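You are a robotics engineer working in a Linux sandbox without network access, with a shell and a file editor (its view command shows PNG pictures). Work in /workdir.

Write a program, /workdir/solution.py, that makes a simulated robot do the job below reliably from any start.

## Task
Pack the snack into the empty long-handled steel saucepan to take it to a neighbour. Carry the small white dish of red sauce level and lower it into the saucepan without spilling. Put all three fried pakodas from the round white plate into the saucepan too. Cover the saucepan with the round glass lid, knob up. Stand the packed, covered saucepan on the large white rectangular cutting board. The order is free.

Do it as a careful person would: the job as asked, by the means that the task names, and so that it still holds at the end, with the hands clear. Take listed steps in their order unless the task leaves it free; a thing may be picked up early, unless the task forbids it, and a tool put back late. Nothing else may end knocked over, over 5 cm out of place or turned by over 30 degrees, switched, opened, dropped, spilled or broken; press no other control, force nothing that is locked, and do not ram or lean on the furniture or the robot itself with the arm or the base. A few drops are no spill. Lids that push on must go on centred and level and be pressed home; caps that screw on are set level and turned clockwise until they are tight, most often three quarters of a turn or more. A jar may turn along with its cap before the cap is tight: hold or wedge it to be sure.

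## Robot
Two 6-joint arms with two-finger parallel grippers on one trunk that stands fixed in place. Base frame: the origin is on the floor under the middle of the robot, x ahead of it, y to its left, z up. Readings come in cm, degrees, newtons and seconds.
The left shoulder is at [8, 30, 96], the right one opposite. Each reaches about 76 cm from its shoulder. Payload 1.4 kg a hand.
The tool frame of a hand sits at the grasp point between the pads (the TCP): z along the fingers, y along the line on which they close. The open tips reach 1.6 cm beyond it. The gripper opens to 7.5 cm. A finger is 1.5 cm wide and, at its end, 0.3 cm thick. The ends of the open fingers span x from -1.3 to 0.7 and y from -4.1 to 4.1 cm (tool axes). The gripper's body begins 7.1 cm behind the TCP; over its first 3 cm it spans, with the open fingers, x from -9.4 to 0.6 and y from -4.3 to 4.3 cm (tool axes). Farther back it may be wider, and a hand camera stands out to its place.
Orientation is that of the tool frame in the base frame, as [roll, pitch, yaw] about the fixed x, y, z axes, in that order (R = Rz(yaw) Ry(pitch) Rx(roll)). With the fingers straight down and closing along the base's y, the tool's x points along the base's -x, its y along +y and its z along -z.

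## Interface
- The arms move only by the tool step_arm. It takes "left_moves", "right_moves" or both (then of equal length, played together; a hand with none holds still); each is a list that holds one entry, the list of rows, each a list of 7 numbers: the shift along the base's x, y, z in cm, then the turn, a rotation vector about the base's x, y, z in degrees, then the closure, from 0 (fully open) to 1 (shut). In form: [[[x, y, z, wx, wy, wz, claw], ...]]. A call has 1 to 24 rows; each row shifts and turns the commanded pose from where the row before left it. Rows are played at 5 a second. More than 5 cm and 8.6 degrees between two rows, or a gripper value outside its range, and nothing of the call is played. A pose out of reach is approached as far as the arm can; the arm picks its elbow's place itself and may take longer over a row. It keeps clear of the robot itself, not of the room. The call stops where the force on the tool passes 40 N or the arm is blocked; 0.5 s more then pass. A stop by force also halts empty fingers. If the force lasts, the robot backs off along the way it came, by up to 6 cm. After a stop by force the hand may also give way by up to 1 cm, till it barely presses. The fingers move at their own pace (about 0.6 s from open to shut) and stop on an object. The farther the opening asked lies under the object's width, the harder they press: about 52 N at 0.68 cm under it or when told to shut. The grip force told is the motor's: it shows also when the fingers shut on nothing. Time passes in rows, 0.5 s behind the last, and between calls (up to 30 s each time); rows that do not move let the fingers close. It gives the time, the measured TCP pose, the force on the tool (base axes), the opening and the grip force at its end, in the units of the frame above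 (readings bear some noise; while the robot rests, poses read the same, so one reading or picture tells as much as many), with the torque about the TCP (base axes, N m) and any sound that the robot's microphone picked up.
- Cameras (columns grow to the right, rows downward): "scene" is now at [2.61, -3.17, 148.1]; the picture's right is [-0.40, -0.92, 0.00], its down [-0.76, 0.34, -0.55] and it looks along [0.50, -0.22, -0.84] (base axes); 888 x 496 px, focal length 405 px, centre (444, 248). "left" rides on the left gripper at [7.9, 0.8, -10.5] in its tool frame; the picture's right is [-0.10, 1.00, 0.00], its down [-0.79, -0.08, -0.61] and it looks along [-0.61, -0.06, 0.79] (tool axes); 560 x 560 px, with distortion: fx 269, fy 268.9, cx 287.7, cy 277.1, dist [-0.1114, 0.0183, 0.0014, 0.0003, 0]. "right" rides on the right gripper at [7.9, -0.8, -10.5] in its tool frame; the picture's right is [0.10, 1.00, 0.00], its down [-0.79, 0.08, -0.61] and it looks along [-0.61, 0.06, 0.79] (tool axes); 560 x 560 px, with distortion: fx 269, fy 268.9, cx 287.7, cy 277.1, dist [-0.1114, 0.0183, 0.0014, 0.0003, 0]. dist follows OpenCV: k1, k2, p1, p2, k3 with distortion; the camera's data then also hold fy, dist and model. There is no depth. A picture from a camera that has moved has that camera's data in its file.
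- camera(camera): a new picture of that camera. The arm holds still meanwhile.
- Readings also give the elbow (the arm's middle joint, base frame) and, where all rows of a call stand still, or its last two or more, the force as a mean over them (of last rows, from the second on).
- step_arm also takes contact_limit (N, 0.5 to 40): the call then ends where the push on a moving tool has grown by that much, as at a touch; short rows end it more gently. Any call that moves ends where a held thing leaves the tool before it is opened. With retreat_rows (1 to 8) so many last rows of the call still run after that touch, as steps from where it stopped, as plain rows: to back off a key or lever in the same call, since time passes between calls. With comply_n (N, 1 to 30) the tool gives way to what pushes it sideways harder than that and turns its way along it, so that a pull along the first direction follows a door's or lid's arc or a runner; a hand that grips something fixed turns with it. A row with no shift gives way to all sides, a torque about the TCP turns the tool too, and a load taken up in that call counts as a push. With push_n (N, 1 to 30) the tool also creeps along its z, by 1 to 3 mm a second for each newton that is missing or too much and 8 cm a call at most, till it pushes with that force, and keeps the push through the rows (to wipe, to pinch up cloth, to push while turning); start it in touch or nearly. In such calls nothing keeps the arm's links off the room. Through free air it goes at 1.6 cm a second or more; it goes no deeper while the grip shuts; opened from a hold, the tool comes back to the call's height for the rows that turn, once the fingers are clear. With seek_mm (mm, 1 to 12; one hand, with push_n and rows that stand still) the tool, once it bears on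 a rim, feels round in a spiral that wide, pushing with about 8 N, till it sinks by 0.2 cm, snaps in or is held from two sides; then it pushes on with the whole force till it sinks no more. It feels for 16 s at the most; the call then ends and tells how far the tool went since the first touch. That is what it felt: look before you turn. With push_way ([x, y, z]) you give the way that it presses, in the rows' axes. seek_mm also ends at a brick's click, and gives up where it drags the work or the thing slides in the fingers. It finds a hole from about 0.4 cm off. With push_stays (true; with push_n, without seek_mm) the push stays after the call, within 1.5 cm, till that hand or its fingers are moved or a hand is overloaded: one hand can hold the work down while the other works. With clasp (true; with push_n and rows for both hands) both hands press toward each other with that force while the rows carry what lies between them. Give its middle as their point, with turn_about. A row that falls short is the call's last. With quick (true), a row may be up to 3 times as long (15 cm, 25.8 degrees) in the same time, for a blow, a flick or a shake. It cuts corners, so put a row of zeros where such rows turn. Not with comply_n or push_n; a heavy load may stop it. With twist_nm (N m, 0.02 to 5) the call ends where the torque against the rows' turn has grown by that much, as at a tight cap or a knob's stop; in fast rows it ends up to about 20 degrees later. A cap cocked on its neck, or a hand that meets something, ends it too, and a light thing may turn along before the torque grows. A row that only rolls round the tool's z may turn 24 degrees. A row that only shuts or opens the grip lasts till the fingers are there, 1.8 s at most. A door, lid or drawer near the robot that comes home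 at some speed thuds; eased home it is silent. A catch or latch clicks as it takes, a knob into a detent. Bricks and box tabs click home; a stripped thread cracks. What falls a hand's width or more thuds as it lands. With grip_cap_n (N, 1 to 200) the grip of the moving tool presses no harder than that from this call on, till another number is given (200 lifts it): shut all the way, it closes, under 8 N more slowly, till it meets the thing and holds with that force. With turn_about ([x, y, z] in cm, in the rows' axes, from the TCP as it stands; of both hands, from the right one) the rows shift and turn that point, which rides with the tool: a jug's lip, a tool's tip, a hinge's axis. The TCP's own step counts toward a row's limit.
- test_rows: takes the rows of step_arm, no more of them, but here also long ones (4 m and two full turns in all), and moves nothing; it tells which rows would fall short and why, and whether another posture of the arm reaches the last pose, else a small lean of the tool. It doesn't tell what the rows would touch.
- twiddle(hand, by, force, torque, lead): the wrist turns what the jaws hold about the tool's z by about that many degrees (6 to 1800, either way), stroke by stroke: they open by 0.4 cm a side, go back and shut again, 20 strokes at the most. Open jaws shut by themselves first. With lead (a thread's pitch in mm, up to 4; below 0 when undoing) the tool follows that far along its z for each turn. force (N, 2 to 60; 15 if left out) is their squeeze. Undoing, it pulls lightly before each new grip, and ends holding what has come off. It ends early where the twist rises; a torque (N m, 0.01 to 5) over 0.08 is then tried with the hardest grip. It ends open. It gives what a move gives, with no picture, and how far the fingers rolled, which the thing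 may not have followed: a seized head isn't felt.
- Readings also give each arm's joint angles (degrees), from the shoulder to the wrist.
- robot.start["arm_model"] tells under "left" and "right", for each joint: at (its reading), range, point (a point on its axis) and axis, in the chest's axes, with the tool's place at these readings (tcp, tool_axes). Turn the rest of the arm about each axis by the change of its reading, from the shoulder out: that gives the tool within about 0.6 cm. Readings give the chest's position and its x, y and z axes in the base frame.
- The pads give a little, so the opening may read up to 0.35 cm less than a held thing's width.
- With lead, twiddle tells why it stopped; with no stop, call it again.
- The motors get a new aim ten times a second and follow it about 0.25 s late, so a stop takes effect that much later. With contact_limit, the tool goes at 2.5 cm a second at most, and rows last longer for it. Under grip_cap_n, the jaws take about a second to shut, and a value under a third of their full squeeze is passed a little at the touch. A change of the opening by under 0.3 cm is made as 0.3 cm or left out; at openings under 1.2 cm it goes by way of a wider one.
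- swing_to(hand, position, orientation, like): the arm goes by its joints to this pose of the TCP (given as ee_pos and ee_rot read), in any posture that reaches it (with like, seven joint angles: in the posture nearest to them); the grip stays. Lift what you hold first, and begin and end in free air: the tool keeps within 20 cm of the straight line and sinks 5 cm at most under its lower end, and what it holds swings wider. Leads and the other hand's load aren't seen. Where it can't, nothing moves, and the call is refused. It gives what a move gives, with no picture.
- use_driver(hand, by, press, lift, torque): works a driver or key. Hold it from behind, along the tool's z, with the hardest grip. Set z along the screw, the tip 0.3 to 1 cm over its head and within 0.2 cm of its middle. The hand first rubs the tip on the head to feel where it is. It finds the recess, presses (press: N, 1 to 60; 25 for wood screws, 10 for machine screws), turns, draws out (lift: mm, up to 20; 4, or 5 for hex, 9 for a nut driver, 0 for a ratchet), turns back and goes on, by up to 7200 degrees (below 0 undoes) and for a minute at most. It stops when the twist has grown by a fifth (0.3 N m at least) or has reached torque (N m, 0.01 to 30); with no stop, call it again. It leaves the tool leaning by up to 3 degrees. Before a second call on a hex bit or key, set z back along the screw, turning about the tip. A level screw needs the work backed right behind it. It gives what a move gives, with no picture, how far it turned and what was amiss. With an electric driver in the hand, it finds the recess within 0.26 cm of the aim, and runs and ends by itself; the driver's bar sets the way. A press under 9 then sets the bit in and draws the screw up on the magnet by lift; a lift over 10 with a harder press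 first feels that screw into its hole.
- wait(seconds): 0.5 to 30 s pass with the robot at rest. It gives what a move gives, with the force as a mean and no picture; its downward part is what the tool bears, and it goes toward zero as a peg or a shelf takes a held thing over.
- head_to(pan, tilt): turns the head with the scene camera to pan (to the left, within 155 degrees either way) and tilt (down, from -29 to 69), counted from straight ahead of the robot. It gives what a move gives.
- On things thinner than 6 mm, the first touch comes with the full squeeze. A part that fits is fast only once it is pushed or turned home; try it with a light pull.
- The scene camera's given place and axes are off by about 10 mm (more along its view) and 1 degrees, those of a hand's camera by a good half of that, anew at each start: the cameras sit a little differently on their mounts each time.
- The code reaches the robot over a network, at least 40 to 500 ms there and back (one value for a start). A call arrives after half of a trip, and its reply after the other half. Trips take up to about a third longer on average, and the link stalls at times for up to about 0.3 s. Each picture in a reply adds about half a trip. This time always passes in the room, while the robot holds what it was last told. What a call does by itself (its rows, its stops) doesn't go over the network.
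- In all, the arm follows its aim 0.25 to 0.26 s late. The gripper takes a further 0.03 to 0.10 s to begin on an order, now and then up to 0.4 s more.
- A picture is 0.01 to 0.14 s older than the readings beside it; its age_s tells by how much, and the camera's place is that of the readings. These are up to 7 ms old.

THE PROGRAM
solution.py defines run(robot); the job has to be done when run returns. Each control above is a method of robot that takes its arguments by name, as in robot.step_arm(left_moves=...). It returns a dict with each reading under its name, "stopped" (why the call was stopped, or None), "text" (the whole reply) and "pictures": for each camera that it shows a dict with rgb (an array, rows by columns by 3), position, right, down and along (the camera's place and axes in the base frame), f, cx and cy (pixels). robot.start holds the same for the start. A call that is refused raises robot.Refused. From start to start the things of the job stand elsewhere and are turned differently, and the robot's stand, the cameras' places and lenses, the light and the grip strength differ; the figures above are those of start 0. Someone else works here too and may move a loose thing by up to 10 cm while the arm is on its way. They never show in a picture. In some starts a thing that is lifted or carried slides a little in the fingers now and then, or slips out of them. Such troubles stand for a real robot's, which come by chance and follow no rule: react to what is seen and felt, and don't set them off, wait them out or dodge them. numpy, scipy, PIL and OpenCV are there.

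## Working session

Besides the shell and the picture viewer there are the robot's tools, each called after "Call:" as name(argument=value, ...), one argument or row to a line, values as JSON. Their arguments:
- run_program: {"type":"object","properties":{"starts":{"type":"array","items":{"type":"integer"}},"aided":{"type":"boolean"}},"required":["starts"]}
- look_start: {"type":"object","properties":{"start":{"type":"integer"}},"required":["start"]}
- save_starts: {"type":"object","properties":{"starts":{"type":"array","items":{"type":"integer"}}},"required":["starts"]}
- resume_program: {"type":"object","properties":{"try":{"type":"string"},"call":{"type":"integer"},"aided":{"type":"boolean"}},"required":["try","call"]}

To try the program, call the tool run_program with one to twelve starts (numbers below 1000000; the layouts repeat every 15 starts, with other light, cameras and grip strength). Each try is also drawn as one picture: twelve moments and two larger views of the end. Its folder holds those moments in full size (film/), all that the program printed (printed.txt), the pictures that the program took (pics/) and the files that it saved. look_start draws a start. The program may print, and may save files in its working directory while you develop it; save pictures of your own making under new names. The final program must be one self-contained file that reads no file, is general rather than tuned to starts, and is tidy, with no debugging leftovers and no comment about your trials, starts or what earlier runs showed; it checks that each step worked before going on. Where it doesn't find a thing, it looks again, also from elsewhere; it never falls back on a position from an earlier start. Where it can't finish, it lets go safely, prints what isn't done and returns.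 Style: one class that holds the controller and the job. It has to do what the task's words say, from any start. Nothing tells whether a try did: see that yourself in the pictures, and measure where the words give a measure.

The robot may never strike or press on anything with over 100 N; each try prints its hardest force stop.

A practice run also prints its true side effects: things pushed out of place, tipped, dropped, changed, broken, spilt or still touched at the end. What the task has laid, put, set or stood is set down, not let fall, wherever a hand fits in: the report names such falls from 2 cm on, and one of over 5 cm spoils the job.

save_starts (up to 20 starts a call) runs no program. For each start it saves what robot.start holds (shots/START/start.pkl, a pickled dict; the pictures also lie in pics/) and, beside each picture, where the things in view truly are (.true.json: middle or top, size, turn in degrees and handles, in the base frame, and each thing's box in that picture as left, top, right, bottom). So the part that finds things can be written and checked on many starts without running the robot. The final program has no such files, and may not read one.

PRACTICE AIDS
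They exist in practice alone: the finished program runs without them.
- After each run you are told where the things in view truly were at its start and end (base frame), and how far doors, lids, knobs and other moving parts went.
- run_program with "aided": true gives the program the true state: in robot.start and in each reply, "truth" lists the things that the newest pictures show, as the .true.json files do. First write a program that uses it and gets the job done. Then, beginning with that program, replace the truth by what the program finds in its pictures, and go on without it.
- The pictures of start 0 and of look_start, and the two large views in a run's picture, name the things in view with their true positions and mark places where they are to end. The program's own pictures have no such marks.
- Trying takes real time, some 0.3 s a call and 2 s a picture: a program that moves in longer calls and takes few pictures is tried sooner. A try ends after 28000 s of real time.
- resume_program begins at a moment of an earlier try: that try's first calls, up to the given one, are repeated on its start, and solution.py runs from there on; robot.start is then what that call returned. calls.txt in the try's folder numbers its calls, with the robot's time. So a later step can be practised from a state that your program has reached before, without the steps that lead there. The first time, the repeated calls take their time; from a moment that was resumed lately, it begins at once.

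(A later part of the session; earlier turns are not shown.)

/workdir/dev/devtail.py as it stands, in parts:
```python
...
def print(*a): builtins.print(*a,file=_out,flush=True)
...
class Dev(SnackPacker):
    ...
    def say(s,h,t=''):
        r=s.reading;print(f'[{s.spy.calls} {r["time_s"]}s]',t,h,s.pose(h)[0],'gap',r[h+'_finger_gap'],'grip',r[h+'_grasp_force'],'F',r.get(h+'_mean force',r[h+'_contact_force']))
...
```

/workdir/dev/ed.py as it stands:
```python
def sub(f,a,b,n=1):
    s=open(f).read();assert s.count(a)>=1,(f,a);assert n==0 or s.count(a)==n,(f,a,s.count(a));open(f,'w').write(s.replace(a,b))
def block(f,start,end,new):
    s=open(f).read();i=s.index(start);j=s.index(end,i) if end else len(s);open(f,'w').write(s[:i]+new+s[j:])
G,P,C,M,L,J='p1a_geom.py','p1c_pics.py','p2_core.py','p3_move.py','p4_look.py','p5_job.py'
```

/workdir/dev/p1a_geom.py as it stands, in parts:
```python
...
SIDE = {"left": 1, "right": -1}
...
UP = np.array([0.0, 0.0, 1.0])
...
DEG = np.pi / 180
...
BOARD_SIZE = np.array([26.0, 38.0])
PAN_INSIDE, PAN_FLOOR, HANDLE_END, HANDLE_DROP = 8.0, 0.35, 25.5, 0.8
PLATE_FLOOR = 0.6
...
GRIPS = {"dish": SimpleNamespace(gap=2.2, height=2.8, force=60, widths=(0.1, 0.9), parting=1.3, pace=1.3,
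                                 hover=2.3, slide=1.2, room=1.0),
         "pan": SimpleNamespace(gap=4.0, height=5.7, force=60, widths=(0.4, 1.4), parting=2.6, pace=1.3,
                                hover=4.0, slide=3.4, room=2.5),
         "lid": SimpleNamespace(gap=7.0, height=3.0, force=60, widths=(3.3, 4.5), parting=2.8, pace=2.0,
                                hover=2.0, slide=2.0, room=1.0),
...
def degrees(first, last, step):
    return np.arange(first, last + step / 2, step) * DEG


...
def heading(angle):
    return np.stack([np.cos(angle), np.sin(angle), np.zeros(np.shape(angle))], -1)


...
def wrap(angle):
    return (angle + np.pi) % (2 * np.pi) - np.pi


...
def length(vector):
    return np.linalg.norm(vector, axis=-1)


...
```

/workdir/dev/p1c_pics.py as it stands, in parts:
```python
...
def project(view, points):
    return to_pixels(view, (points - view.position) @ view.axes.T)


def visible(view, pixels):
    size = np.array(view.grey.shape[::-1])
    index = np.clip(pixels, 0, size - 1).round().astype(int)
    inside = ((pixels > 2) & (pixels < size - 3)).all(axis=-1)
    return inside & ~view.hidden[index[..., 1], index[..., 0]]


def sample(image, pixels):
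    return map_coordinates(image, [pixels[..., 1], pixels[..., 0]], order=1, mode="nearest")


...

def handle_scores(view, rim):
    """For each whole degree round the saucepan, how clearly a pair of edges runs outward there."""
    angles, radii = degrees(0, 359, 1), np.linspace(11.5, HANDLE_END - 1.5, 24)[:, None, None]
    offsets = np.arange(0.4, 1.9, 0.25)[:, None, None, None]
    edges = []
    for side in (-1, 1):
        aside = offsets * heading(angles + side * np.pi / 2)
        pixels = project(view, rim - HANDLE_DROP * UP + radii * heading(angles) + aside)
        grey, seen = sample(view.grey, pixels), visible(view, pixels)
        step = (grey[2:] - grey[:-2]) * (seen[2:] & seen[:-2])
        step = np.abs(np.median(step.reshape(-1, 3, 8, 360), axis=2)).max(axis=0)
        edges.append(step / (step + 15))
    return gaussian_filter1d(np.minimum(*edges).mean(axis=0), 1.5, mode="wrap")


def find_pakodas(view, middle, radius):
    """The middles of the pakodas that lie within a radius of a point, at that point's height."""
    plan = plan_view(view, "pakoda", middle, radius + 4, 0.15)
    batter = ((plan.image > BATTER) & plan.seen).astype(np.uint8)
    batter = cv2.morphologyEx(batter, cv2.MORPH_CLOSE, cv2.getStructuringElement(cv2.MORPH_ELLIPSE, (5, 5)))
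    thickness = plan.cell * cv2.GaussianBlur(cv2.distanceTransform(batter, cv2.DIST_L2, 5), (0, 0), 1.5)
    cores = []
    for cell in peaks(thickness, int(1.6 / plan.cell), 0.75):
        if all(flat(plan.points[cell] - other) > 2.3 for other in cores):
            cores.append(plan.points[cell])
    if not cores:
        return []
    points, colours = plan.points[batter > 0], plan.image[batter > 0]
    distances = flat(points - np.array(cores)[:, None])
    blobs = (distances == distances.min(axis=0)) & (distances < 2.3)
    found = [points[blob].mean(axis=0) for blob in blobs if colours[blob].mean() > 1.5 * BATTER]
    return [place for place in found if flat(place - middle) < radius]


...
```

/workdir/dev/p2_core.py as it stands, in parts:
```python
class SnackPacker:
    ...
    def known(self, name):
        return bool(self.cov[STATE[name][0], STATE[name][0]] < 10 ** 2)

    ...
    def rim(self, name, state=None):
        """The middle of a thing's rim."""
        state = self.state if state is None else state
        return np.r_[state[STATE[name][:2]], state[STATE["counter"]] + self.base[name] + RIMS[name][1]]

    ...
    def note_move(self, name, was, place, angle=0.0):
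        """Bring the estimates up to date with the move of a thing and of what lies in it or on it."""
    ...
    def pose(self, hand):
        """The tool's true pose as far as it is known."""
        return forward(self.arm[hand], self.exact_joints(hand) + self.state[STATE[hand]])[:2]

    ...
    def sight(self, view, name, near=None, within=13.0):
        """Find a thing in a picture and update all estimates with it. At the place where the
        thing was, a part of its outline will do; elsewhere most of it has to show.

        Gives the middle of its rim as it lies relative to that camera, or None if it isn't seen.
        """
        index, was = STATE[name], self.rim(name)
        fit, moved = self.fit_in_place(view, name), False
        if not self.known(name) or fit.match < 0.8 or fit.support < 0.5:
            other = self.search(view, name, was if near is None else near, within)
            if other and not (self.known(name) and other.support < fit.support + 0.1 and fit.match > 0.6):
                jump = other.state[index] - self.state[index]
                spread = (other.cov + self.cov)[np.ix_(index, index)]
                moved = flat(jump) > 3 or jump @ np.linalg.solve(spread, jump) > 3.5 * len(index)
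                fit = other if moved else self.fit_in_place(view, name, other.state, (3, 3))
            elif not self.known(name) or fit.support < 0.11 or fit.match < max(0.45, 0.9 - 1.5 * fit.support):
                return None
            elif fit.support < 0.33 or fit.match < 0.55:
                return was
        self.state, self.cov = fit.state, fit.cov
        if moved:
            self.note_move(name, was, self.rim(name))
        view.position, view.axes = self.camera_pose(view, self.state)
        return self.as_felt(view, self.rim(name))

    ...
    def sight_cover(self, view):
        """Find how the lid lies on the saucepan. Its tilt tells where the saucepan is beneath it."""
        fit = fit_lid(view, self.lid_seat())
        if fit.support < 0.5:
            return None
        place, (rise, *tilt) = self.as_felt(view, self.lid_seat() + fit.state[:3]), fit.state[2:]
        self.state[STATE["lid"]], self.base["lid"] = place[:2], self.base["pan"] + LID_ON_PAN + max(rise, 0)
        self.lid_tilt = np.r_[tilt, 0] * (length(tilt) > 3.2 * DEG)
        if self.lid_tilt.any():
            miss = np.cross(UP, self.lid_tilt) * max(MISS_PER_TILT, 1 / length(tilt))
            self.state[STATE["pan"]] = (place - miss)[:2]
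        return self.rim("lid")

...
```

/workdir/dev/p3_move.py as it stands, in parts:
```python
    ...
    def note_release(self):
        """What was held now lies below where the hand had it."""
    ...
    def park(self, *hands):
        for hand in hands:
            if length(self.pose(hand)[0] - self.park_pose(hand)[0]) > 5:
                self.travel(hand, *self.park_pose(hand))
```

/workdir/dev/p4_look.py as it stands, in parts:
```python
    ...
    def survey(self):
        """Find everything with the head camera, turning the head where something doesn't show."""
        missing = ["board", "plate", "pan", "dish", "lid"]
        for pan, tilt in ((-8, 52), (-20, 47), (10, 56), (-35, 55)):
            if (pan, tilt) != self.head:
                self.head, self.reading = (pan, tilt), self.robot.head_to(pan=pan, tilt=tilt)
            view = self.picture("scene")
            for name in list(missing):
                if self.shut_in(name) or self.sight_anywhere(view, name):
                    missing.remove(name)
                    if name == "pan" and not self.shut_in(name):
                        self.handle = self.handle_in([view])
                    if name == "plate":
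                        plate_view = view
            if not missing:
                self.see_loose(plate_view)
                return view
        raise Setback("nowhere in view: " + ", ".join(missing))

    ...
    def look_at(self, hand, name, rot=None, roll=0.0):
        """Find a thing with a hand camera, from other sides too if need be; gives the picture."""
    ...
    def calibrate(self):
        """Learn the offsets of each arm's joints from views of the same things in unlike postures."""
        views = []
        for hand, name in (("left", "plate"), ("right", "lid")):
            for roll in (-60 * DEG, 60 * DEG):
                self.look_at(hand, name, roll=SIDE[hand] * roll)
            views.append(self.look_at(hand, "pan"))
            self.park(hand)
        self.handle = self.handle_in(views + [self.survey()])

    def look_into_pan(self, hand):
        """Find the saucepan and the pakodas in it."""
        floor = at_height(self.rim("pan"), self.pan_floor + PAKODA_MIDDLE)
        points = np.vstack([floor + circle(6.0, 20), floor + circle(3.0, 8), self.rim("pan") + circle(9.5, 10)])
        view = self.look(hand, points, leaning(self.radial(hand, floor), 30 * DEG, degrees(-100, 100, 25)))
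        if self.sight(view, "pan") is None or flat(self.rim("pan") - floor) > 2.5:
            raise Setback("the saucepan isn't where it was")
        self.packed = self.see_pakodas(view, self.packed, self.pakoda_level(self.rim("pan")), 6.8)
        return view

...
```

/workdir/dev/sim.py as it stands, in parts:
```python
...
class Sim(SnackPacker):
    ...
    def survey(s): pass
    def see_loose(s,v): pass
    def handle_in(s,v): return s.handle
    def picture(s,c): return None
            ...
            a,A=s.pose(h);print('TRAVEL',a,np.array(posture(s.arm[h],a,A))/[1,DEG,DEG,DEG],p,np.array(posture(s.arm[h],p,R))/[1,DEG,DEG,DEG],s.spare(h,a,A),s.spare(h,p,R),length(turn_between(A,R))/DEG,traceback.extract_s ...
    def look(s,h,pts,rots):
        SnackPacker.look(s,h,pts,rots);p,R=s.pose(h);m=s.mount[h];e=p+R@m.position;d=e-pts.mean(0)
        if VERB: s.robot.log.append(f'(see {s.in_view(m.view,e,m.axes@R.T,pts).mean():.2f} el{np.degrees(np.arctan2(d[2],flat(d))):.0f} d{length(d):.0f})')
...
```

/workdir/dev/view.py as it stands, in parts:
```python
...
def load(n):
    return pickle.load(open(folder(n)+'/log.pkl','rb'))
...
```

```bash
cd /workdir/dev; cat p5_job.py devtail.py
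```

```text
    # ------------------------------------------------------------------------ taking and setting down

    def grasps(self, hand, name):
        """The best grasp of each kind that a hand has of a thing."""
        middle = self.place_of(name)
        radial, swings = self.radial(hand, middle), degrees(-50, 50, 10)
        kinds = len(swings)
        if name == "pakoda":
            tilt, roll, swing = grid(degrees(4, 34, 6), degrees(-100, 100, 20), swings)
            rots = leaning(radial + swing, tilt, roll)
            rise = fingertip_rise(hand_points(GRIPS[name].gap, self.mount[hand], 2.0), rots, 0.1)
            positions = middle - rots @ PAKODA_IN_HAND + np.outer(rise, UP)
            liking = -np.abs(tilt - 10 * DEG) - 2 * np.abs(rots[:, 2, 1]) - 2 * rise
        elif name == "lid":
            tilt, swing = grid(degrees(46, 64, 3), swings)
            rots = leaning(radial + swing, tilt)
            positions, liking = middle + KNOB_OVER_RIM * UP - 0.4 * rots[:, :, 2], -np.abs(tilt - 50 * DEG)
        else:
            tilts, liked = (degrees(23, 56, 3), 26 * DEG) if name == "dish" else (degrees(45, 65, 5), 50 * DEG)
            side, tilt, swing = grid([1, -1], tilts, swings)
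            positions, rots = pinch_pose(name, middle, radial + swing, side, tilt)
            liking, kinds = -3 * np.abs(tilt - liked), kinds if name == "dish" else 1
        grip = GRIPS[name]
        places, poses = self.as_it_lies(name, positions, rots)
        scores = self.rate(hand, [(places + grip.height * UP, poses), (places, poses)], liking - 0.4 * np.abs(swing),
                           hand_points(grip.gap, self.mount[hand], 1.2), self.obstacles("knob" if name == "lid" else name),
                           0.9 if name == "pakoda" else 1.8).reshape(-1, kinds)
        best = (scores.argmax(axis=1) + kinds * np.arange(len(scores)))[np.isfinite(scores.max(axis=1))]
        if not len(best):
            raise Setback(f"the {hand} hand can't get at the {name}")
        return SimpleNamespace(middle=middle, positions=positions[best], rots=rots[best], scores=scores.ravel()[best])

    def plan_carry(self, hand, name, spots, liking, support, entry=None, grasps=None):
        """The best way to take a thing and set it down level at one of the spots, or None.

        The liking is given for each spot, or for each spot and each of the turns in TURNS.
        """
        grasps = grasps or (self.held.grasp if self.held else self.grasps(hand, name))
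        shapes = np.array([thing_points(name, self.handle + angle) for angle in TURNS])
        room = clearance(spots[:, None, None] + shapes, self.obstacles("counter", "floors", *support, *self.parts(name)))
        liking = np.where(room > 0.1, liking - 2 * np.maximum(GRIPS[name].room - room, 0) ** 2 - 0.1 * np.abs(TURNS), -np.inf)
        spot, angle = np.nonzero(np.isfinite(liking))
        grasp, pair = grid(np.arange(len(grasps.scores)), np.arange(len(spot)))
        spot, angle = spot[pair], angle[pair]
        if not len(spot):
            return None
        positions, rots = carried(grasps.positions[grasp], grasps.rots[grasp], grasps.middle, spots[spot], TURNS[angle])
        keys, tight = [positions + GRIPS[name].hover * UP, positions], name == "dish" and "pan" in support
        if entry is not None:
            keys.insert(0, positions + entry - spots[spot])
        scores = self.rate(hand, [(key, rots) for key in keys], grasps.scores[grasp] + liking[spot, angle],
                           hand_points(GRIPS[name].parting, self.mount[hand], 0.8 if tight else 2.0),
                           self.obstacles(*self.parts(name)), 0.9 if tight else 1.8)
        best = scores.argmax()
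        if np.isinf(scores[best]):
            return None
        return SimpleNamespace(score=scores[best], middle=grasps.middle, position=grasps.positions[grasp[best]],
                               rot=grasps.rots[grasp[best]], spot=spots[spot[best]],
                               keys=[(key[best], rots[best]) for key in keys])

    def take(self, hand, name, planner):
        """Look at a thing, grasp it as the planner says and lift it."""
        grip = GRIPS[name]
        self.park(*set(HANDS) - {hand})
        self.claw[hand] = 1 - grip.gap / 7.5
        for attempt in range(4):
            was = self.place_of(name)
            self.look_at(hand, name, needed(planner(), name).rot)
            plan = needed(planner(), name)
            position, rot = self.as_it_lies(name, plan.position, plan.rot)
            above = position + grip.height * UP, rot
            self.travel(hand, *above)
            self.move(hand, *above, within=0.45)
            place = self.check_place(hand, name)
            if place is None and attempt and flat(plan.middle - was) < 1:
                place = plan.middle
            if place is not None and flat(place - plan.middle) < 1.5:
                break
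        else:
            raise Setback(f"the {name} doesn't stay where it is")
        position = position + place - plan.middle
        self.way_out[hand] = [above]
        if self.move(hand, position, rot, pace=0.9, within=0.25) > 0.9:
            raise Setback(f"the hand met something on its way to the {name}")
        middle, aim = (place - at_height(position, self.pose(hand)[0][2])) @ rot, self.read_pose(hand)
        self.set_gap(hand, 0, grip.force)
        if not grip.widths[0] < self.gap(hand) < grip.widths[1]:
            self.set_gap(hand, grip.gap)
            raise Setback(f"the fingers missed the {name}")
        grasp = SimpleNamespace(middle=place, positions=(place - plan.rot @ middle)[None], rots=plan.rot[None],
                                scores=np.zeros(1))
        self.held = SimpleNamespace(hand=hand, name=name, width=self.gap(hand), aim=aim, middle=middle, grasp=grasp,
                                    points=middle + thing_points(name, self.handle) @ plan.rot)
        self.way_out[hand] = ()
        self.lift()

    def lift(self):
        """Raise what is held clear of its support."""
        self.move(self.held.hand, *self.over_start(), pace=0.8, within=0.8)

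    def set_down(self, planner, target=None):
        """Carry what is held to where the planner says, lower it, let go and rise."""
        hand, name = self.held.hand, self.held.name
        steady = False
        for _ in range(4):
            plan = needed(planner(), name)
            self.travel(hand, *plan.keys[0])
            self.move(hand, *plan.keys[0], pace=1.0, within=0.4)
            was = self.rim(target or name)
            place = self.check_place(hand, target) if target else was
            if place is None and steady:
                place = was
            if place is None:
                self.travel(hand, *self.over_start())
                if self.sight(self.picture("scene"), target) is None:
                    raise Setback(f"the {target} isn't where it was")
                steady = flat(self.rim(target) - was) < 1
            elif flat(place - was) < 1.5:
                break
        else:
            raise Setback(f"the {target} doesn't stay where it is")
        keys = [(position + place - was, rot) for position, rot in plan.keys]
        for count, key in enumerate(keys[1:]):
            self.way_out[hand] = keys[count::-1]
            short = self.move(hand, *key, pace=1.0) if name == "pakoda" or key is not keys[-1] else self.land(*key)
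            if short > GRIPS[name].slide:
                raise Setback(f"the {name} met something on its way down")
        self.let_go()
        self.withdraw(hand)

    def over_start(self):
        """The pose in which the loaded hand was just after lifting."""
        return self.held.grasp.positions[0] + GRIPS[self.held.name].hover * UP, self.held.grasp.rots[0]

    def land(self, position, rot):
        """Lower what is held to a pose and hand its weight over to what lies below, so that the
        soft arm neither presses nor springs back on letting go. Gives how far it stays above."""
        hand = self.held.hand
        self.play({hand: self.rows_through(hand, [(position, rot)], 0.7)})
        goal = self.as_read(hand, position, rot)
        for _ in range(3):
            before = self.read_pose(hand)[0][2]
            eased = at_height(goal[0], before - 0.3), goal[1]
            self.play({hand: straight_rows(self.held.aim, eased, 0.8) + [np.zeros(6)]})
            if before - self.read_pose(hand)[0][2] < 0.4:
                return self.pose(hand)[0][2] - position[2]
            if self.pose(hand)[0][2] < position[2] - 2:
                break
        raise Setback(f"nothing bears the {self.held.name}")

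    def let_go(self):
        hand, name = self.held.hand, self.held.name
        self.note_release()
        self.set_gap(hand, self.gap(hand) + GRIPS[name].parting)

    def resting(self, name, places, base):
        """Where a thing's rim is when it stands at places on a support of this height."""
        places = np.atleast_2d(places)
        return np.c_[places[:, :2], np.full(len(places), self.counter + base + RIMS[name][1])]

    # ------------------------------------------------------------------------ the job

    def bring_pan_near(self):
        """Unless it stands so already, stand the saucepan where the left hand can work deep inside it."""
        def liking(spots, handles):
            away = np.abs(wrap(handles - self.radial("left", spots)[:, None] + 65 * DEG))
            return (-0.5 * np.maximum(self.distance("left", spots) - PACKING_DISTANCE, 0)[:, None] ** 2
                    - 8 * np.maximum(away - 55 * DEG, 0) ** 2)

        def planner():
            pan = self.rim("pan")
            nearest = min(pan[0], self.rim("lid")[0] - 0.5, self.rim("plate")[0] - 1.5)
            spots = np.stack(grid(nearest + np.arange(0, 9, 1.5), np.arange(-15, 25, 1.0)), 1)
            spots = self.resting("pan", spots, 0)
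            spots = spots[np.abs(self.distance("left", spots) - PACKING_DISTANCE) < 4]
            merit = liking(spots, self.handle + TURNS) - 0.03 * flat(spots - pan)[:, None]
            return self.plan_carry("right", "pan", spots, merit, ())

        if liking(self.rim("pan")[None], np.array([self.handle])).item() < -2.5:
            self.take("right", "pan", planner)
            self.set_down(planner)

    def plan_insertion(self, grasps=None):
        """The best way to stand the dish in the saucepan, to one side as the left arm sees it."""
        pan = self.rim("pan")
        radial = self.radial("left", pan)
        angle, radius = grid(degrees(-175, 180, 10), [2.7, 3.1])
        spots = self.resting("dish", pan + radius[:, None] * heading(radial + angle), self.base["pan"] + PAN_FLOOR)
        liking = -2 * np.abs(np.abs(angle) - 85 * DEG) * (len(self.packed) < 3) + 0.6 * (radius - 3)
        entry = pan + (RIMS["dish"][1] + 1.2) * UP - 1.5 * heading(radial)
        return self.plan_carry("left", "dish", spots, liking[:, None], ("pan",), entry, grasps)

    def dish_spot(self):
        """Where in the saucepan the dish stands or is going to stand."""
        if self.in_pan(self.rim("dish")):
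            return self.rim("dish")
        side, tilt = grid([1, -1], degrees(23, 29, 3))
        positions, rots = pinch_pose("dish", np.zeros(3), np.full(len(side), self.radial("left", self.rim("pan"))), side, tilt)
        grasps = SimpleNamespace(middle=np.zeros(3), positions=positions, rots=rots, scores=np.zeros(len(side)))
        return needed(self.plan_insertion(grasps), "dish").spot

    def plan_slot(self):
        """The best way to lay a pakoda in the saucepan. The side away from the dish's spot is
        filled from as near to the left shoulder as the hand gets."""
        pan = self.rim("pan")
        radial = self.radial("left", pan)
        angle, radius = grid(degrees(-135, 135, 7.5), [3.8, 4.5, 5.2])
        slots = self.pakoda_level(pan) + radius[:, None] * heading(radial + angle)
        room = np.min([flat(slots - self.dish_spot()) - 2.5] + [flat(slots - place) for place in self.packed], axis=0)
        room -= 2 * PAKODA_RADIUS
        slot, swing, tilt, roll = grid(np.flatnonzero(room > -0.8), degrees(-80, 80, 20), degrees(4, 36, 8),
                                       degrees(-120, 120, 15))
        if not len(slot):
            return None
        rots = leaning(radial + swing, tilt, roll)
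        body = hand_points((self.held.width if self.held else 3.4) + GRIPS["pakoda"].parting, self.mount["left"], 0.8)
        fall = np.maximum(fingertip_rise(body, rots, 0.2), 0.2)
        positions = slots[slot] + np.outer(fall, UP) - rots @ PAKODA_IN_HAND
        entry = pan + (PAKODA_MIDDLE + 2.0) * UP - 1.5 * heading(radial) - rots @ PAKODA_IN_HAND
        liking = 2 * np.abs(angle[slot]) - 3 * np.maximum(0.6 - room[slot], 0) ** 2 + 0.4 * radius[slot] - fall
        keys = [entry, positions + GRIPS["pakoda"].hover * UP, positions]
        obstacles = self.obstacles("pakoda", "packed") + [upright(place, 0.6, place[2] + 0.4) for place in self.packed]
        scores = self.rate("left", [(key, rots) for key in keys], liking, body, obstacles, 0.9)
        best = scores.argmax()
        if np.isinf(scores[best]):
            return None
        return SimpleNamespace(keys=[(key[best], rots[best]) for key in keys])

    def pack_pakodas(self):
        def planner():
            grasps = self.grasps("left", "pakoda")
            best = (grasps.scores - 0.8 * length(turn_between(grasps.rots, slot.keys[0][1]))).argmax()
            return SimpleNamespace(middle=grasps.middle, position=grasps.positions[best], rot=grasps.rots[best])

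        self.bring_pan_near()
        self.park("right")
        for _ in range(PAKODAS + 2):
            self.look_into_pan("left")
            counts = len(self.packed), self.delivered
            if min(counts) >= PAKODAS:
                return
            if not self.loose:
                self.see_loose(self.look_at("left", "plate"))
            if not self.loose and max(counts) >= PAKODAS:
                return
            if not self.loose:
                raise Setback("a pakoda is missing")
            self.loose.sort(key=lambda place: self.distance("left", place))
            slot = needed(self.plan_slot(), "pakoda")
            self.take("left", "pakoda", planner)
            self.set_down(self.plan_slot, "pan")
            self.delivered += 1
        raise Setback("the pakodas aren't all in the saucepan")

    def pack_dish(self):
        """Lower the dish into the saucepan. Where the hand can't take it steeply enough for that,
        the dish first goes onto the empty plate, which is nearer."""
        def to_plate():
            spots = self.resting("dish", self.rim("plate"), PLATE_FLOOR)
            return self.plan_carry("left", "dish", spots, np.zeros((1, 1)), ("plate",))

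        if not self.in_pan(self.rim("dish")):
            self.bring_pan_near()
            direct = self.plan_insertion()
            if (direct is None or direct.score < -2.5) and flat(self.rim("dish") - self.rim("plate")) > 4:
                self.take("left", "dish", to_plate)
                self.set_down(to_plate, "plate")
            self.take("left", "dish", self.plan_insertion)
            self.set_down(self.plan_insertion, "pan")
        view = self.look_into_pan("left")
        if self.sight(view, "dish", within=4) is None or not self.in_pan(self.rim("dish")):
            raise Setback("the dish doesn't show in the saucepan")

    def stand_on_board(self):
        def planner():
            deep, wide = self.board_axes()
            back, aside = grid(np.arange(-4.8, 0.1, 0.6), np.arange(-9, 9.1, 1.5))
            spots = self.resting("pan", self.rim("board") + np.outer(back, deep) + np.outer(aside, wide), RIMS["board"][1])
            liking = (-0.6 * np.maximum(10.5 - self.on_board(spots), 0) ** 2
                      - 0.25 * np.maximum(self.distance("right", spots) - 60, 0) ** 2)
            handles = self.handle + TURNS
            under_hand = np.maximum(np.abs(wrap(handles - self.radial("right", spots)[:, None])) - 140 * DEG, 0)
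            overhang = np.maximum(4.5 - self.on_board(spots[:, None] + RIMS["pan"][0] * heading(handles)), 0)
            return self.plan_carry("right", "pan", spots, liking[:, None] - 4 * under_hand - 0.3 * overhang ** 2, ("board",))

        if self.on_board(self.rim("pan")) < 7.4:
            self.take("right", "pan", planner)
            self.set_down(planner, "board")
        self.look_at("right", "pan")
        if self.on_board(self.rim("pan")) < 7.4:
            raise Setback("the saucepan doesn't stand on the board")

    def cover(self):
        """Lay the lid on the saucepan; lift and shift it again until it lies level in its seat."""
        def planner():
            seat = self.lid_seat()
            radial = self.radial("right", seat)
            beside = 0 if self.covered else 3 * heading(radial) + 10 * heading(radial + np.pi / 2)
            return self.plan_carry("right", "lid", seat[None], np.zeros((1, 1)), ("pan", "handle"), seat + 4 * UP - beside)

        if not self.covered:
            position, rot = needed(planner(), "lid").keys[-1]
            self.travel("right", position + 5 * UP - 3 * heading(self.radial("right", position)), rot)
            self.sight(self.picture("right"), "pan")
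        for _ in range(5):
            if self.covered:
                self.look_at("right", "lid")
                if not self.lid_tilt.any() and flat(self.rim("lid") - self.rim("pan")) < 1.6:
                    return
            target = None if self.covered else "pan"
            self.take("right", "lid", planner)
            self.set_down(planner, target)
        raise Setback("the lid doesn't lie in its seat")

    def put_back(self):
        """Set down what is held where it was taken."""
        if self.held:
            hand, grasp = self.held.hand, self.held.grasp
            self.travel(hand, *self.over_start())
            self.move(hand, *self.over_start(), pace=1.0, within=0.4)
            self.way_out[hand] = [self.over_start()]
            self.land(grasp.positions[0], grasp.rots[0])
            self.let_go()

    def put_down_here(self):
        """Lower what is held straight onto whatever lies below it."""
        if self.held:
            tcp, tool = self.pose(self.held.hand)
            lowest = placed(self.held.points, tcp, tool)[:, 2].min()
            floor = self.counter + self.support(self.held.name, tcp + tool @ self.held.middle)
            self.way_out[self.held.hand] = [(tcp, tool)]
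            self.land(tcp - (lowest - floor) * UP, tool)
            self.let_go()

    def recover(self):
        """Put back what is held, clear the view and look at everything anew."""
        self.put_back()
        self.park(*HANDS)
        self.survey()

    def attempt(self, step, *arguments):
        """Do a step and tell whether it worked."""
        try:
            step(*arguments)
            return True
        except (Setback, self.robot.Refused) as setback:
            print("Setback:", setback)
            return False

    def do_job(self):
        steps = [(self.prepare, "readying the hands"), (self.survey, "finding the things"),
                 (self.calibrate, "measuring the arms"), (self.pack_pakodas, "putting the pakodas into the saucepan"),
                 (self.pack_dish, "lowering the dish into the saucepan"),
                 (self.stand_on_board, "standing the saucepan on the board"), (self.cover, "covering the saucepan")]
        setbacks, in_order = 0, True
        while steps and setbacks < MOST_SETBACKS:
            if in_order or not self.known("board"):
                in_order = self.attempt(steps[0][0])
                steps = steps[in_order:]
            else:
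                in_order = self.attempt(self.recover)
            setbacks += not in_order
        self.attempt(self.put_back)
        self.attempt(self.put_down_here)
        for hand in self.mount:
            self.attempt(self.park, hand)
        print("Not done: " + "; ".join(label for _, label in steps) if steps else "The job is done.")

import pickle,builtins,traceback,time,copy,zlib
np.set_printoptions(precision=2,suppress=True,linewidth=200)
_out=open('out.txt','w')
def print(*a): builtins.print(*a,file=_out,flush=True)
NAMES={'pan':'saucepan','dish':'dip dish','plate':'side plate','lid':'saucepan lid','board':'plastic board','pakoda':'pakoda'}
class Spy:
    def __init__(s,robot):
        s.robot=robot;s.start=robot.start;s.Refused=robot.Refused;s.log=[];s.moves=[];s.wall=[];s.last=robot.start;s.tag='';s.truth={};s.calls=0;s.owner=None;s.note(robot.start)
    def note(s,r):
        fresh={}
        for t in r.get('truth') or []: fresh.setdefault(t['name'],[]).append(t)
        s.truth.update(fresh);s.fresh=fresh
    def __getattr__(s,name):
        def call(**kw):
            t0=time.time();r=getattr(s.robot,name)(**kw);s.calls+=1;s.note(r);s.wall.append((name,time.time()-t0,r.get('time_s')))
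            if name=='camera':
                c=kw['camera'];o=s.owner
                tag='/'.join(f.name for f in traceback.extract_stack()[:-1] if hasattr(SnackPacker,f.name) and f.name not in('picture','do_job','look','attempt'))
                tag='/'.join(dict.fromkeys(tag.split('/')))
                s.log.append(dict(tag=tag,call=s.calls,cam=c,pic=r['pictures'][c],read={k:v for k,v in s.last.items() if k not in('pictures','truth')},truth=r.get('truth'),state=o.state.copy(),cov=o.cov.copy(),base=dict(o.base),
                    extra=copy.deepcopy({k:v for k,v in vars(o).items() if k not in('robot','spy','arm','mount','reading','state','cov','base')})))
                print(f'  pic {len(s.log)-1} [{s.calls} {s.last["time_s"]}s] {c} {tag}')
            elif 'time_s' in r:
                s.last=r;s.moves.append(dict(call=s.calls,name=name,kw=kw,read={k:v for k,v in r.items() if k!='pictures'}))
                for l in r['text'].split('\n'):
                    if 'reach' in l or 'sound' in l or 'hear' in l: print('   !',s.calls,l)
                if r['stopped']: print('   STOP',s.calls,r['stopped'])
            return r
        return call
class Dev(SnackPacker):
    def __init__(s,robot):
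        s.spy=Spy(robot);s.spy.owner=s;SnackPacker.__init__(s,s.spy)
    def say(s,h,t=''):
        r=s.reading;print(f'[{s.spy.calls} {r["time_s"]}s]',t,h,s.pose(h)[0],'gap',r[h+'_finger_gap'],'grip',r[h+'_grasp_force'],'F',r.get(h+'_mean force',r[h+'_contact_force']))
    def true(s,n,near=None):
        T=s.spy.truth.get(NAMES[n])
        if not T: return None
        t=min(T,key=lambda t:flat(np.array(t['centre'])-(near if near is not None else 0)));c=np.array(t['centre'])
        if n=='pan': c=c-8.3*heading(t['yaw']*DEG)
        return c,t
    def tell(s,n,est=None,t0=''):
        x=s.true(n,est)
        if x is None: print('     ',t0,n,'est',est);return
        c,t=x;print('     ',t0,n,'true',c,'yaw',t['yaw'],'tilt',t['tilt'],t['foot_top_z'],'' if NAMES[n] in s.spy.fresh else '(old)','' if est is None else f'err {(est-c)[:2]}')
    def sight(s,view,name,*a,**k):
        r=SnackPacker.sight(s,view,name,*a,**k)
        if r is None: s.tell(name,s.rim(name),'NOT SEEN')
        else: s.tell(name,r,'seen')
        return r
    def see_pakodas(s,view,known,middle,radius):
        r=SnackPacker.see_pakodas(s,view,known,middle,radius)
        print('      pakodas',len(r),*[f'{p} err {(p-s.true("pakoda",p)[0])[:2] if s.true("pakoda",p) else ""}' for p in r])
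        return r
    def move(s,h,p,R,**k):
        r=SnackPacker.move(s,h,p,R,**k);s.say(h,f'move short {r:.2f} rot {length(turn_between(s.pose(h)[1],R))/DEG:.1f}')
        if s.held: s.tell(s.held.name,None if s.held.name!='pakoda' else s.pose(h)[0])
        return r
    def set_gap(s,h,*a,**k):
        SnackPacker.set_gap(s,h,*a,**k);s.say(h,f'gap {a}')
    def take(s,h,n,*a,**k):
        print(f'== take {n} {h}');s.before_take(n);SnackPacker.take(s,h,n,*a,**k)
    def lift(s):
        h,n=s.held.hand,s.held.name
        if n!='pakoda': s.picture(h)
        SnackPacker.lift(s)
        if n!='pakoda': s.picture(h)
        if n=='pan': s.picture('scene')
    def sight_cover(s,view):
        r=SnackPacker.sight_cover(s,view);print('   COVER',r,'tilt',s.lid_tilt/DEG,'base',s.base['lid']-s.base['pan'],'off',s.rim('lid')-s.rim('pan'));s.tell('lid',s.rim('lid'));s.tell('pan',s.rim('pan'));return r
    def before_take(s,n): pass
    def land(s,p,R):
        r=SnackPacker.land(s,p,R);s.say(s.held.hand,f'landed {r:.2f} {(s.pose(s.held.hand)[0]-p)}');s.tell(s.held.name);return r
    def let_go(s):
        n,h=s.held.name,s.held.hand;SnackPacker.let_go(s);s.tell(n,s.pose(h)[0] if n=='pakoda' else s.rim(n),'let go')
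    def set_down(s,*a,**k):
        n=s.held.name;print(f'== set_down {n}',a[1:]);return SnackPacker.set_down(s,*a,**k)
    def save(s):
        for m in s.mount.values(): m.view=SimpleNamespace(**{k:v for k,v in vars(m.view).items() if k not in('fits','fit')})
        pickle.dump(dict(start=s.spy.start,log=s.spy.log,moves=s.spy.moves,wall=s.spy.wall,mount=s.mount,end={k:v for k,v in vars(s).items() if k not in('robot','spy')}),open('log.pkl','wb'))
def run(robot):
    b=Dev(robot);t=time.process_time()
    try: main(b)
    except Exception: print(traceback.format_exc());builtins.print('EXC')
    finally:
        print('END',b.reading['time_s'],'calls',b.spy.calls,'pics',len(b.spy.log),'cpu',time.process_time()-t);b.save()
```

```bash
cd /workdir/dev; cat t_hd2.py; cat off.py; cat sum.sh o.sh sheet.py; ls /workdir; ls /workdir/*/ | head -60
```

```text
from off import *
S=pickle.load(open('hd.pkl','rb'))
def hs(view,rim,prof=(1.5,1.0,0.8,0.1),lo=0.6,hi=1.7,seg=4,k=12,base=0.25):
    angles, radii = degrees(0, 359, 1), np.linspace(11, 24, 24)[:, None, None]
    line=rim+radii*heading(angles)-np.interp(radii,[10,14,19,25],prof)*UP
    offsets = np.arange(lo-0.25, hi+0.26, 0.25)[:, None, None, None]
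    edges = [];shown=[]
    for side in (-1, 1):
        pixels = project(view, line + offsets * heading(angles + side * np.pi / 2))
        grey, seen = sample(view.grey, pixels), visible(view, pixels)
        step = (grey[2:] - grey[:-2]).reshape(-1, seg, 24//seg, 360)
        step = np.abs(np.median(step, axis=2)).max(axis=0)
        edges.append(step / (step + k));shown.append(seen.all(axis=0).reshape(seg,-1,360).all(axis=1))
    return gaussian_filter1d(((np.minimum(*edges)-base)*shown[0]*shown[1]).mean(axis=0), 1.0, mode="wrap")
def ev(verbose=False,**k):
    m1=[];m2=[];er=[]
    for s,V_ in S:
        yaw=V_[0][3];d=np.abs(wrap((np.arange(360)-yaw)*DEG));near=d<5*DEG;far=d>12*DEG
        sc=[hs(v,rim,**k) for i,v,rim,_ in V_];tot=sum(sc[1:])
        m1.append(sc[-1][near].max()-sc[-1][far].max());m2.append(tot[near].max()-tot[far].max());er.append(d[tot.argmax()]/DEG)
        if verbose: print(s,yaw,f'head {sc[-1][near].max():.2f}/{sc[-1][far].max():.2f} all {tot[near].max():.2f}/{tot[far].max():.2f} err {er[-1]:.0f}')
    print(k,'head',np.sort(m1)[:3],'all',np.sort(m2)[:4],'err',max(er))
if __name__=='__main__':
  ev(True)
  for k in (dict(prof=(2.0,1.2,0.9,0.1)),dict(prof=(1.2,0.8,0.6,0.0)),dict(lo=0.85,hi=1.4),dict(seg=3),dict(seg=2),dict(k=7),dict(k=20,base=0.15),dict(base=0.35),dict(base=0.18)): ev(**k)
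import view as V,glob,os,sys,pickle
_src=''.join(open(f'/workdir/dev/{f}').read() for f in sorted(os.listdir('/workdir/dev')) if f[0]=='p' and f[1].isdigit() and f.endswith('.py'))
exec(_src)
np.set_printoptions(precision=2,suppress=True,linewidth=200)
class Fake:
    def camera(s,camera): return {'pictures':{camera:s.pic}}
def at(D,i):
    r=Fake();r.start=D['start'];b=SnackPacker(r);b.mount=D['mount'];e=D['log'][i]
    b.reading=e['read'];n=len(e['state']);b.state[:n]=e['state'];b.cov[:n,:n]=e['cov'];b.base.update(e['base']);r.pic=e['pic']
    for k,v in e.get('extra',{}).items(): setattr(b,k,v)
    return b,b.picture(e['cam'])
def truth(D,i,n): return [t for t in D['log'][i]['truth'] or [] if t['name']==n]
def draw(v,curves,S=1,im=None):
    im=cv2.resize(v.rgb,None,fx=S,fy=S,interpolation=cv2.INTER_CUBIC) if im is None else im
    for c,col in zip(curves,[(0,255,0),(255,0,255),(0,255,255),(255,255,0)]*9):
        for p in c: cv2.circle(im,tuple(int(x) for x in np.clip((p+.5)*S,-999,9999)),1,col,-1)
    return im if v.camera=='scene' else np.ascontiguousarray(im[::-1,::-1])
def rect(c,s,z):
    P=np.array([[-1,-1],[1,-1],[1,1],[-1,1],[-1,-1]])*np.array(s)/2+c
    return np.vstack([np.c_[np.linspace(a,b,40)[3:-3],np.full(34,z)] for a,b in zip(P,P[1:])])
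def true_pose(b,v,T,spans=(25,20,12,8,5,3,3)):
    h=v.camera;c=np.array(T['dip dish'][:2]+[89.95])
    B=rect(T['plastic board'][:2],[26,38],88.1);B[68:,2]=87.1
    shapes=[circle(9.96,144)+(T['side plate'][:2]+[88.9]),B,c+silhouette('dish',v.position-c)]
    x=np.zeros(6)
    def px(x,s): return to_pixels(v,(s-v.position-x[:3])@(v.axes@turn(x[3:]).T).T)
    for span in spans:
        obs=[]
        for s in shapes:
            p=px(x,s);n,o,cl,_=find_edges(v,p,span);obs.append((p+n*o[:,None],n,cl))
        f=least_squares(lambda x:np.r_[np.concatenate([(((px(x,s)-t)*n).sum(1))[cl] for s,(t,n,cl) in zip(shapes,obs)]),x/[1,1,1,.05,.05,.05]],x,loss='cauchy',f_scale=span/5);x=f.x
    m=b.mount[h];axes=v.axes@turn(x[3:]).T;tool=axes.T@m.axes;tcp=v.position+x[:3]-tool@m.position
    return tcp,tool,np.median(np.abs(f.fun)),[px(x,s) for s in shapes]
#!/bin/bash
for d in /workdir/runs/$(printf %03d $1)_start*; do s=${d##*start}; echo "#$s $(grep -E '^END' $d/out.txt | cut -c1-50) | $(grep -E '^(The job|Not done)' $d/out.txt | cut -c1-60)"; grep -E "Setback|COVER|Error|STOP" $d/out.txt | sed 's/  */ /g; s/stopped in row//' | cut -c1-${2:-120} | uniq -c | sed 's/  */ /g' | head -${3:-9}; done
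#!/bin/bash
# compact view of out.txt: o.sh RUN START
cat /workdir/runs/$(printf %03d $1)_start$2/out.txt | sed 's/ *true / T/; s/ yaw / y/; s/ grip / g/; s/  */ /g; s/\[ /[/g; s/pack_pakodas/pp/; s/bring_pan_near/bpn/; s/move short/ms/; s/check_place/cp/'| cut -c1-${3:-150}
"""sheet.py cols crop(x0,y0,x1,y1 or -) scale RUN:START:idx ...  -> pics/v.png (uses pics/ of the run)"""
import sys,glob,cv2,numpy as np
cols=int(sys.argv[1]);crop=None if sys.argv[2]=='-' else eval(sys.argv[2]);sc=float(sys.argv[3]);ims=[]
for a in sys.argv[4:]:
    r,s,idx=a.split(':');fs=sorted(glob.glob(f'/workdir/runs/{int(r):03d}_start{s}/pics/*.png'));fs=[f for f in fs if not f.split('/')[-1].startswith('000')]
    for i in idx.split(','):
        im=cv2.imread(fs[int(i)])
        if crop and im.shape[0]==im.shape[1]: im=im[crop[1]:crop[3],crop[0]:crop[2]]
        im=cv2.resize(im,None,fx=sc,fy=sc,interpolation=cv2.INTER_AREA if sc<1 else cv2.INTER_CUBIC)
        cv2.putText(im,f'{s}:{i}',(3,14),0,0.5,(0,255,0),1);ims.append(im)
h=max(i.shape[0] for i in ims);w=max(i.shape[1] for i in ims)
out=np.zeros((h*-(-len(ims)//cols),w*cols,3),np.uint8)
for k,i in enumerate(ims): out[k//cols*h:k//cols*h+i.shape[0],k%cols*w:k%cols*w+i.shape[1]]=i
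cv2.imwrite('/workdir/pics/v.png',out)
__pycache__
dev
pics
runs
shots
solution.py
start0
/workdir/__pycache__/:
solution.cpython-313.pyc

/workdir/dev/:
bak1
bak2
base.py
devtail.py
devtail_old.txt
e1.py
e10.py
e2.py
e3.py
e4.py
e5.py
e6.py
e7.py
e8.py
e9.py
ed.py
errfit.py
fing.py
hd.pkl
kin.py
known_views.pkl
lay.py
mk.sh
mv.py
o.sh
off.py
old_p1.txt
old_p1_geom.txt
p1a_geom.py
p1c_old.txt
p1c_pics.py
p2_core.py
p3_move.py
p4_look.py
p5_job.py
prof.py
sheet.py
sim.py
sim10.py
sum.sh
t1.py
t2.py
t3.py
t4.py
t5.py
t6.py
t_arm.py
t_blk.py
t_blk2.py
t_clear.py
t_clear2.py
t_cov.py
t_crop.py
t_dbg.py
t_dish.py
t_grip.py
```

```bash
cd /workdir/dev; mkdir -p bak3; cp p[0-9]*.py devtail.py bak3/; cat > /tmp/e.py <<'EOF'
from ed import *
# A
sub(J,'''        hand, name = self.held.hand, self.held.name
        self.note_release()
''','''        hand, name = self.held.hand, self.held.name
        if name in ("pan", "lid"):
            tcp, tool = self.pose(hand)
            self.way_out[hand] = [(tcp + GRIPS[name].height * UP, tool)]
        self.note_release()
''')
# B
sub(C,'''        self.lid_tilt = np.r_[tilt, 0] * (length(tilt) > 3.2 * DEG)
''','''        self.lid_tilt = np.r_[tilt, 0] * (length(tilt) + max(rise, 0) * 4 * DEG > 3.4 * DEG)
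''')
# C
sub(C,'''        if moved:
            self.note_move(name, was, self.rim(name))
''','''        if moved and name == "lid" and self.covered:
            shift, self.state[index] = self.rim(name) - was, was[:2]
            self.note_move("pan", self.rim("pan"), self.rim("pan") + shift)
        elif moved:
            self.note_move(name, was, self.rim(name))
''')
# H
sub(G,'PAN_INSIDE, PAN_FLOOR, HANDLE_END, HANDLE_DROP = 8.0, 0.35, 25.5, 0.8','PAN_INSIDE, PAN_FLOOR, HANDLE_END = 8.0, 0.35, 25.5\n# Distances along the handle from the middle of the saucepan, and its depth under the rim there.\nHANDLE_PROFILE = (10, 14, 19, 25), (1.8, 1.1, 0.85, 0.1)')
block(P,'def handle_scores','def find_pakodas','''def handle_scores(view, rim):
    """For each whole degree round the saucepan, how clearly a pair of edges runs outward there."""
    angles, radii = degrees(0, 359, 1), np.linspace(11, HANDLE_END - 1.5, 24)[:, None, None]
    line = rim + radii * heading(angles) - np.interp(radii, *HANDLE_PROFILE) * UP
    offsets = np.arange(0.6, 1.7, 0.25)[:, None, None, None]
    edges, shown = [], True
    for side in (-1, 1):
        pixels = project(view, line + offsets * heading(angles + side * np.pi / 2))
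        grey = sample(view.grey, pixels).reshape(len(offsets), 4, -1, len(angles))
        step = np.abs(np.median(grey[2:] - grey[:-2], axis=2)).max(axis=0)
        edges.append(step / (step + 12))
        shown = shown & visible(view, pixels).reshape(grey.shape).all(axis=(0, 2))
    return gaussian_filter1d(((np.minimum(*edges) - 0.35) * shown).mean(axis=0), 1.0, mode="wrap")


''')
sub(L,'''        missing = ["board", "plate", "pan", "dish", "lid"]
''','''        missing = ["board", "plate", "pan", "dish", "lid"]
        as_before = 0.15 * self.known("pan") * (np.abs(wrap(degrees(0, 359, 1) - self.handle)) < 25 * DEG)
''')
sub(L,'self.handle = self.handle_in([view])','self.note_handle(view, as_before)')
block(L,'    def handle_in','    def look(','''    def note_handle(self, view, earlier):
        """Take the handle to point where a picture and earlier scores together say."""
        self.handle = wrap((handle_scores(view, self.rim("pan")) + earlier).argmax() * DEG)

''')
block(L,'''        views = []
''','    def look_into_pan','''        scores = 0
        for hand, nearest in (("left", "plate"), ("right", "lid")):
            for name, roll in ((nearest, -60), (nearest, 60), ("pan", 0)):
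                view = self.look_at(hand, name, roll=SIDE[hand] * roll * DEG)
                scores = scores + handle_scores(view, self.rim("pan"))
            self.park(hand)
        self.note_handle(self.survey(), scores)

''')
EOF
python3 /tmp/e.py 2>&1 || (cp /tmp/e.py . ; python3 e.py); cat > t_hd3.py <<'EOF'
from off import *
S=pickle.load(open('hd.pkl','rb'))
for s,V_ in S:
    yaw=V_[0][3];d=np.abs(wrap((np.arange(360)-yaw)*DEG));near=d<5*DEG;far=d>12*DEG
    sc=[handle_scores(v,rim) for i,v,rim,_ in V_];tot=sum(sc[1:])
    print(s,yaw,len(sc),f'first {sc[0][near].max():.2f}/{sc[0][far].max():.2f} head {sc[-1][near].max():.2f}/{sc[-1][far].max():.2f} all {tot[near].max():.2f}/{tot[far].max():.2f} err {d[tot.argmax()]/DEG:.0f}')
EOF
python3 t_hd3.py; grep -n "note_handle\|handle_in" p*.py
```

```text
Traceback (most recent call last):
  File "/tmp/e.py", line 1, in <module>
    from ed import *
ModuleNotFoundError: No module named 'ed'
013_start0 172.0 4 first 0.40/-0.01 head 0.37/-0.03 all 0.44/-0.17 err 1
013_start1 -175.0 4 first 0.42/-0.01 head 0.39/-0.04 all 0.54/-0.10 err 1
013_start12 -168.0 5 first 0.35/-0.00 head 0.31/-0.01 all 0.31/-0.12 err 0
013_start13 176.0 4 first 0.45/0.02 head 0.42/0.03 all 0.48/-0.14 err 0
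013_start14 150.0 4 first 0.34/0.07 head 0.35/0.07 all 0.55/-0.13 err 0
013_start2 -101.0 6 first 0.51/0.05 head 0.49/0.04 all 0.90/-0.17 err 1
013_start3 -163.0 4 first 0.37/0.05 head 0.38/0.03 all 0.38/-0.07 err 0
013_start4 0.0 6 first 0.27/0.00 head 0.28/0.01 all 0.92/-0.37 err 0
013_start5 0.0 4 first 0.26/-0.01 head 0.27/-0.01 all 0.70/-0.16 err 1
013_start7 0.0 5 first 0.25/0.00 head 0.28/-0.02 all 1.07/-0.14 err 1
013_start8 0.0 5 first 0.13/0.05 head 0.12/0.05 all 0.79/-0.13 err 1
013_start9 178.0 4 first 0.45/0.05 head 0.42/0.03 all 0.38/-0.17 err 0
014_start0 172.0 4 first 0.40/-0.03 head 0.39/-0.02 all 0.44/-0.17 err 1
014_start16 -175.0 4 first 0.39/-0.03 head 0.37/-0.05 all 0.60/-0.15 err 0
014_start18 -163.0 4 first 0.37/0.00 head 0.40/-0.01 all 0.40/-0.14 err 0
014_start19 0.0 5 first 0.27/0.05 head 0.24/0.05 all 1.12/-0.17 err 1
014_start2 -101.0 6 first 0.49/0.04 head 0.49/0.04 all 0.91/-0.16 err 1
014_start21 0.0 5 first 0.16/0.04 head 0.17/0.05 all 0.85/-0.14 err 1
014_start22 0.0 5 first 0.25/0.02 head 0.25/0.00 all 0.83/-0.18 err 1
014_start24 178.0 6 first 0.43/0.08 head 0.42/0.06 all 0.59/-0.14 err 0
014_start25 0.0 4 first 0.30/-0.04 head 0.30/-0.04 all 0.98/-0.19 err 0
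014_start26 0.0 4 first 0.52/0.01 head 0.52/0.02 all 0.82/-0.14 err 1
014_start28 176.0 4 first 0.42/0.00 head 0.43/0.01 all 0.47/-0.15 err 0
014_start29 150.0 5 first 0.38/-0.00 head 0.39/-0.04 all 0.58/-0.12 err 0
p4_look.py:35:                        self.note_handle(view, as_before)
p4_look.py:60:    def note_handle(self, view, earlier):
p4_look.py:104:        self.note_handle(self.survey(), scores)
```

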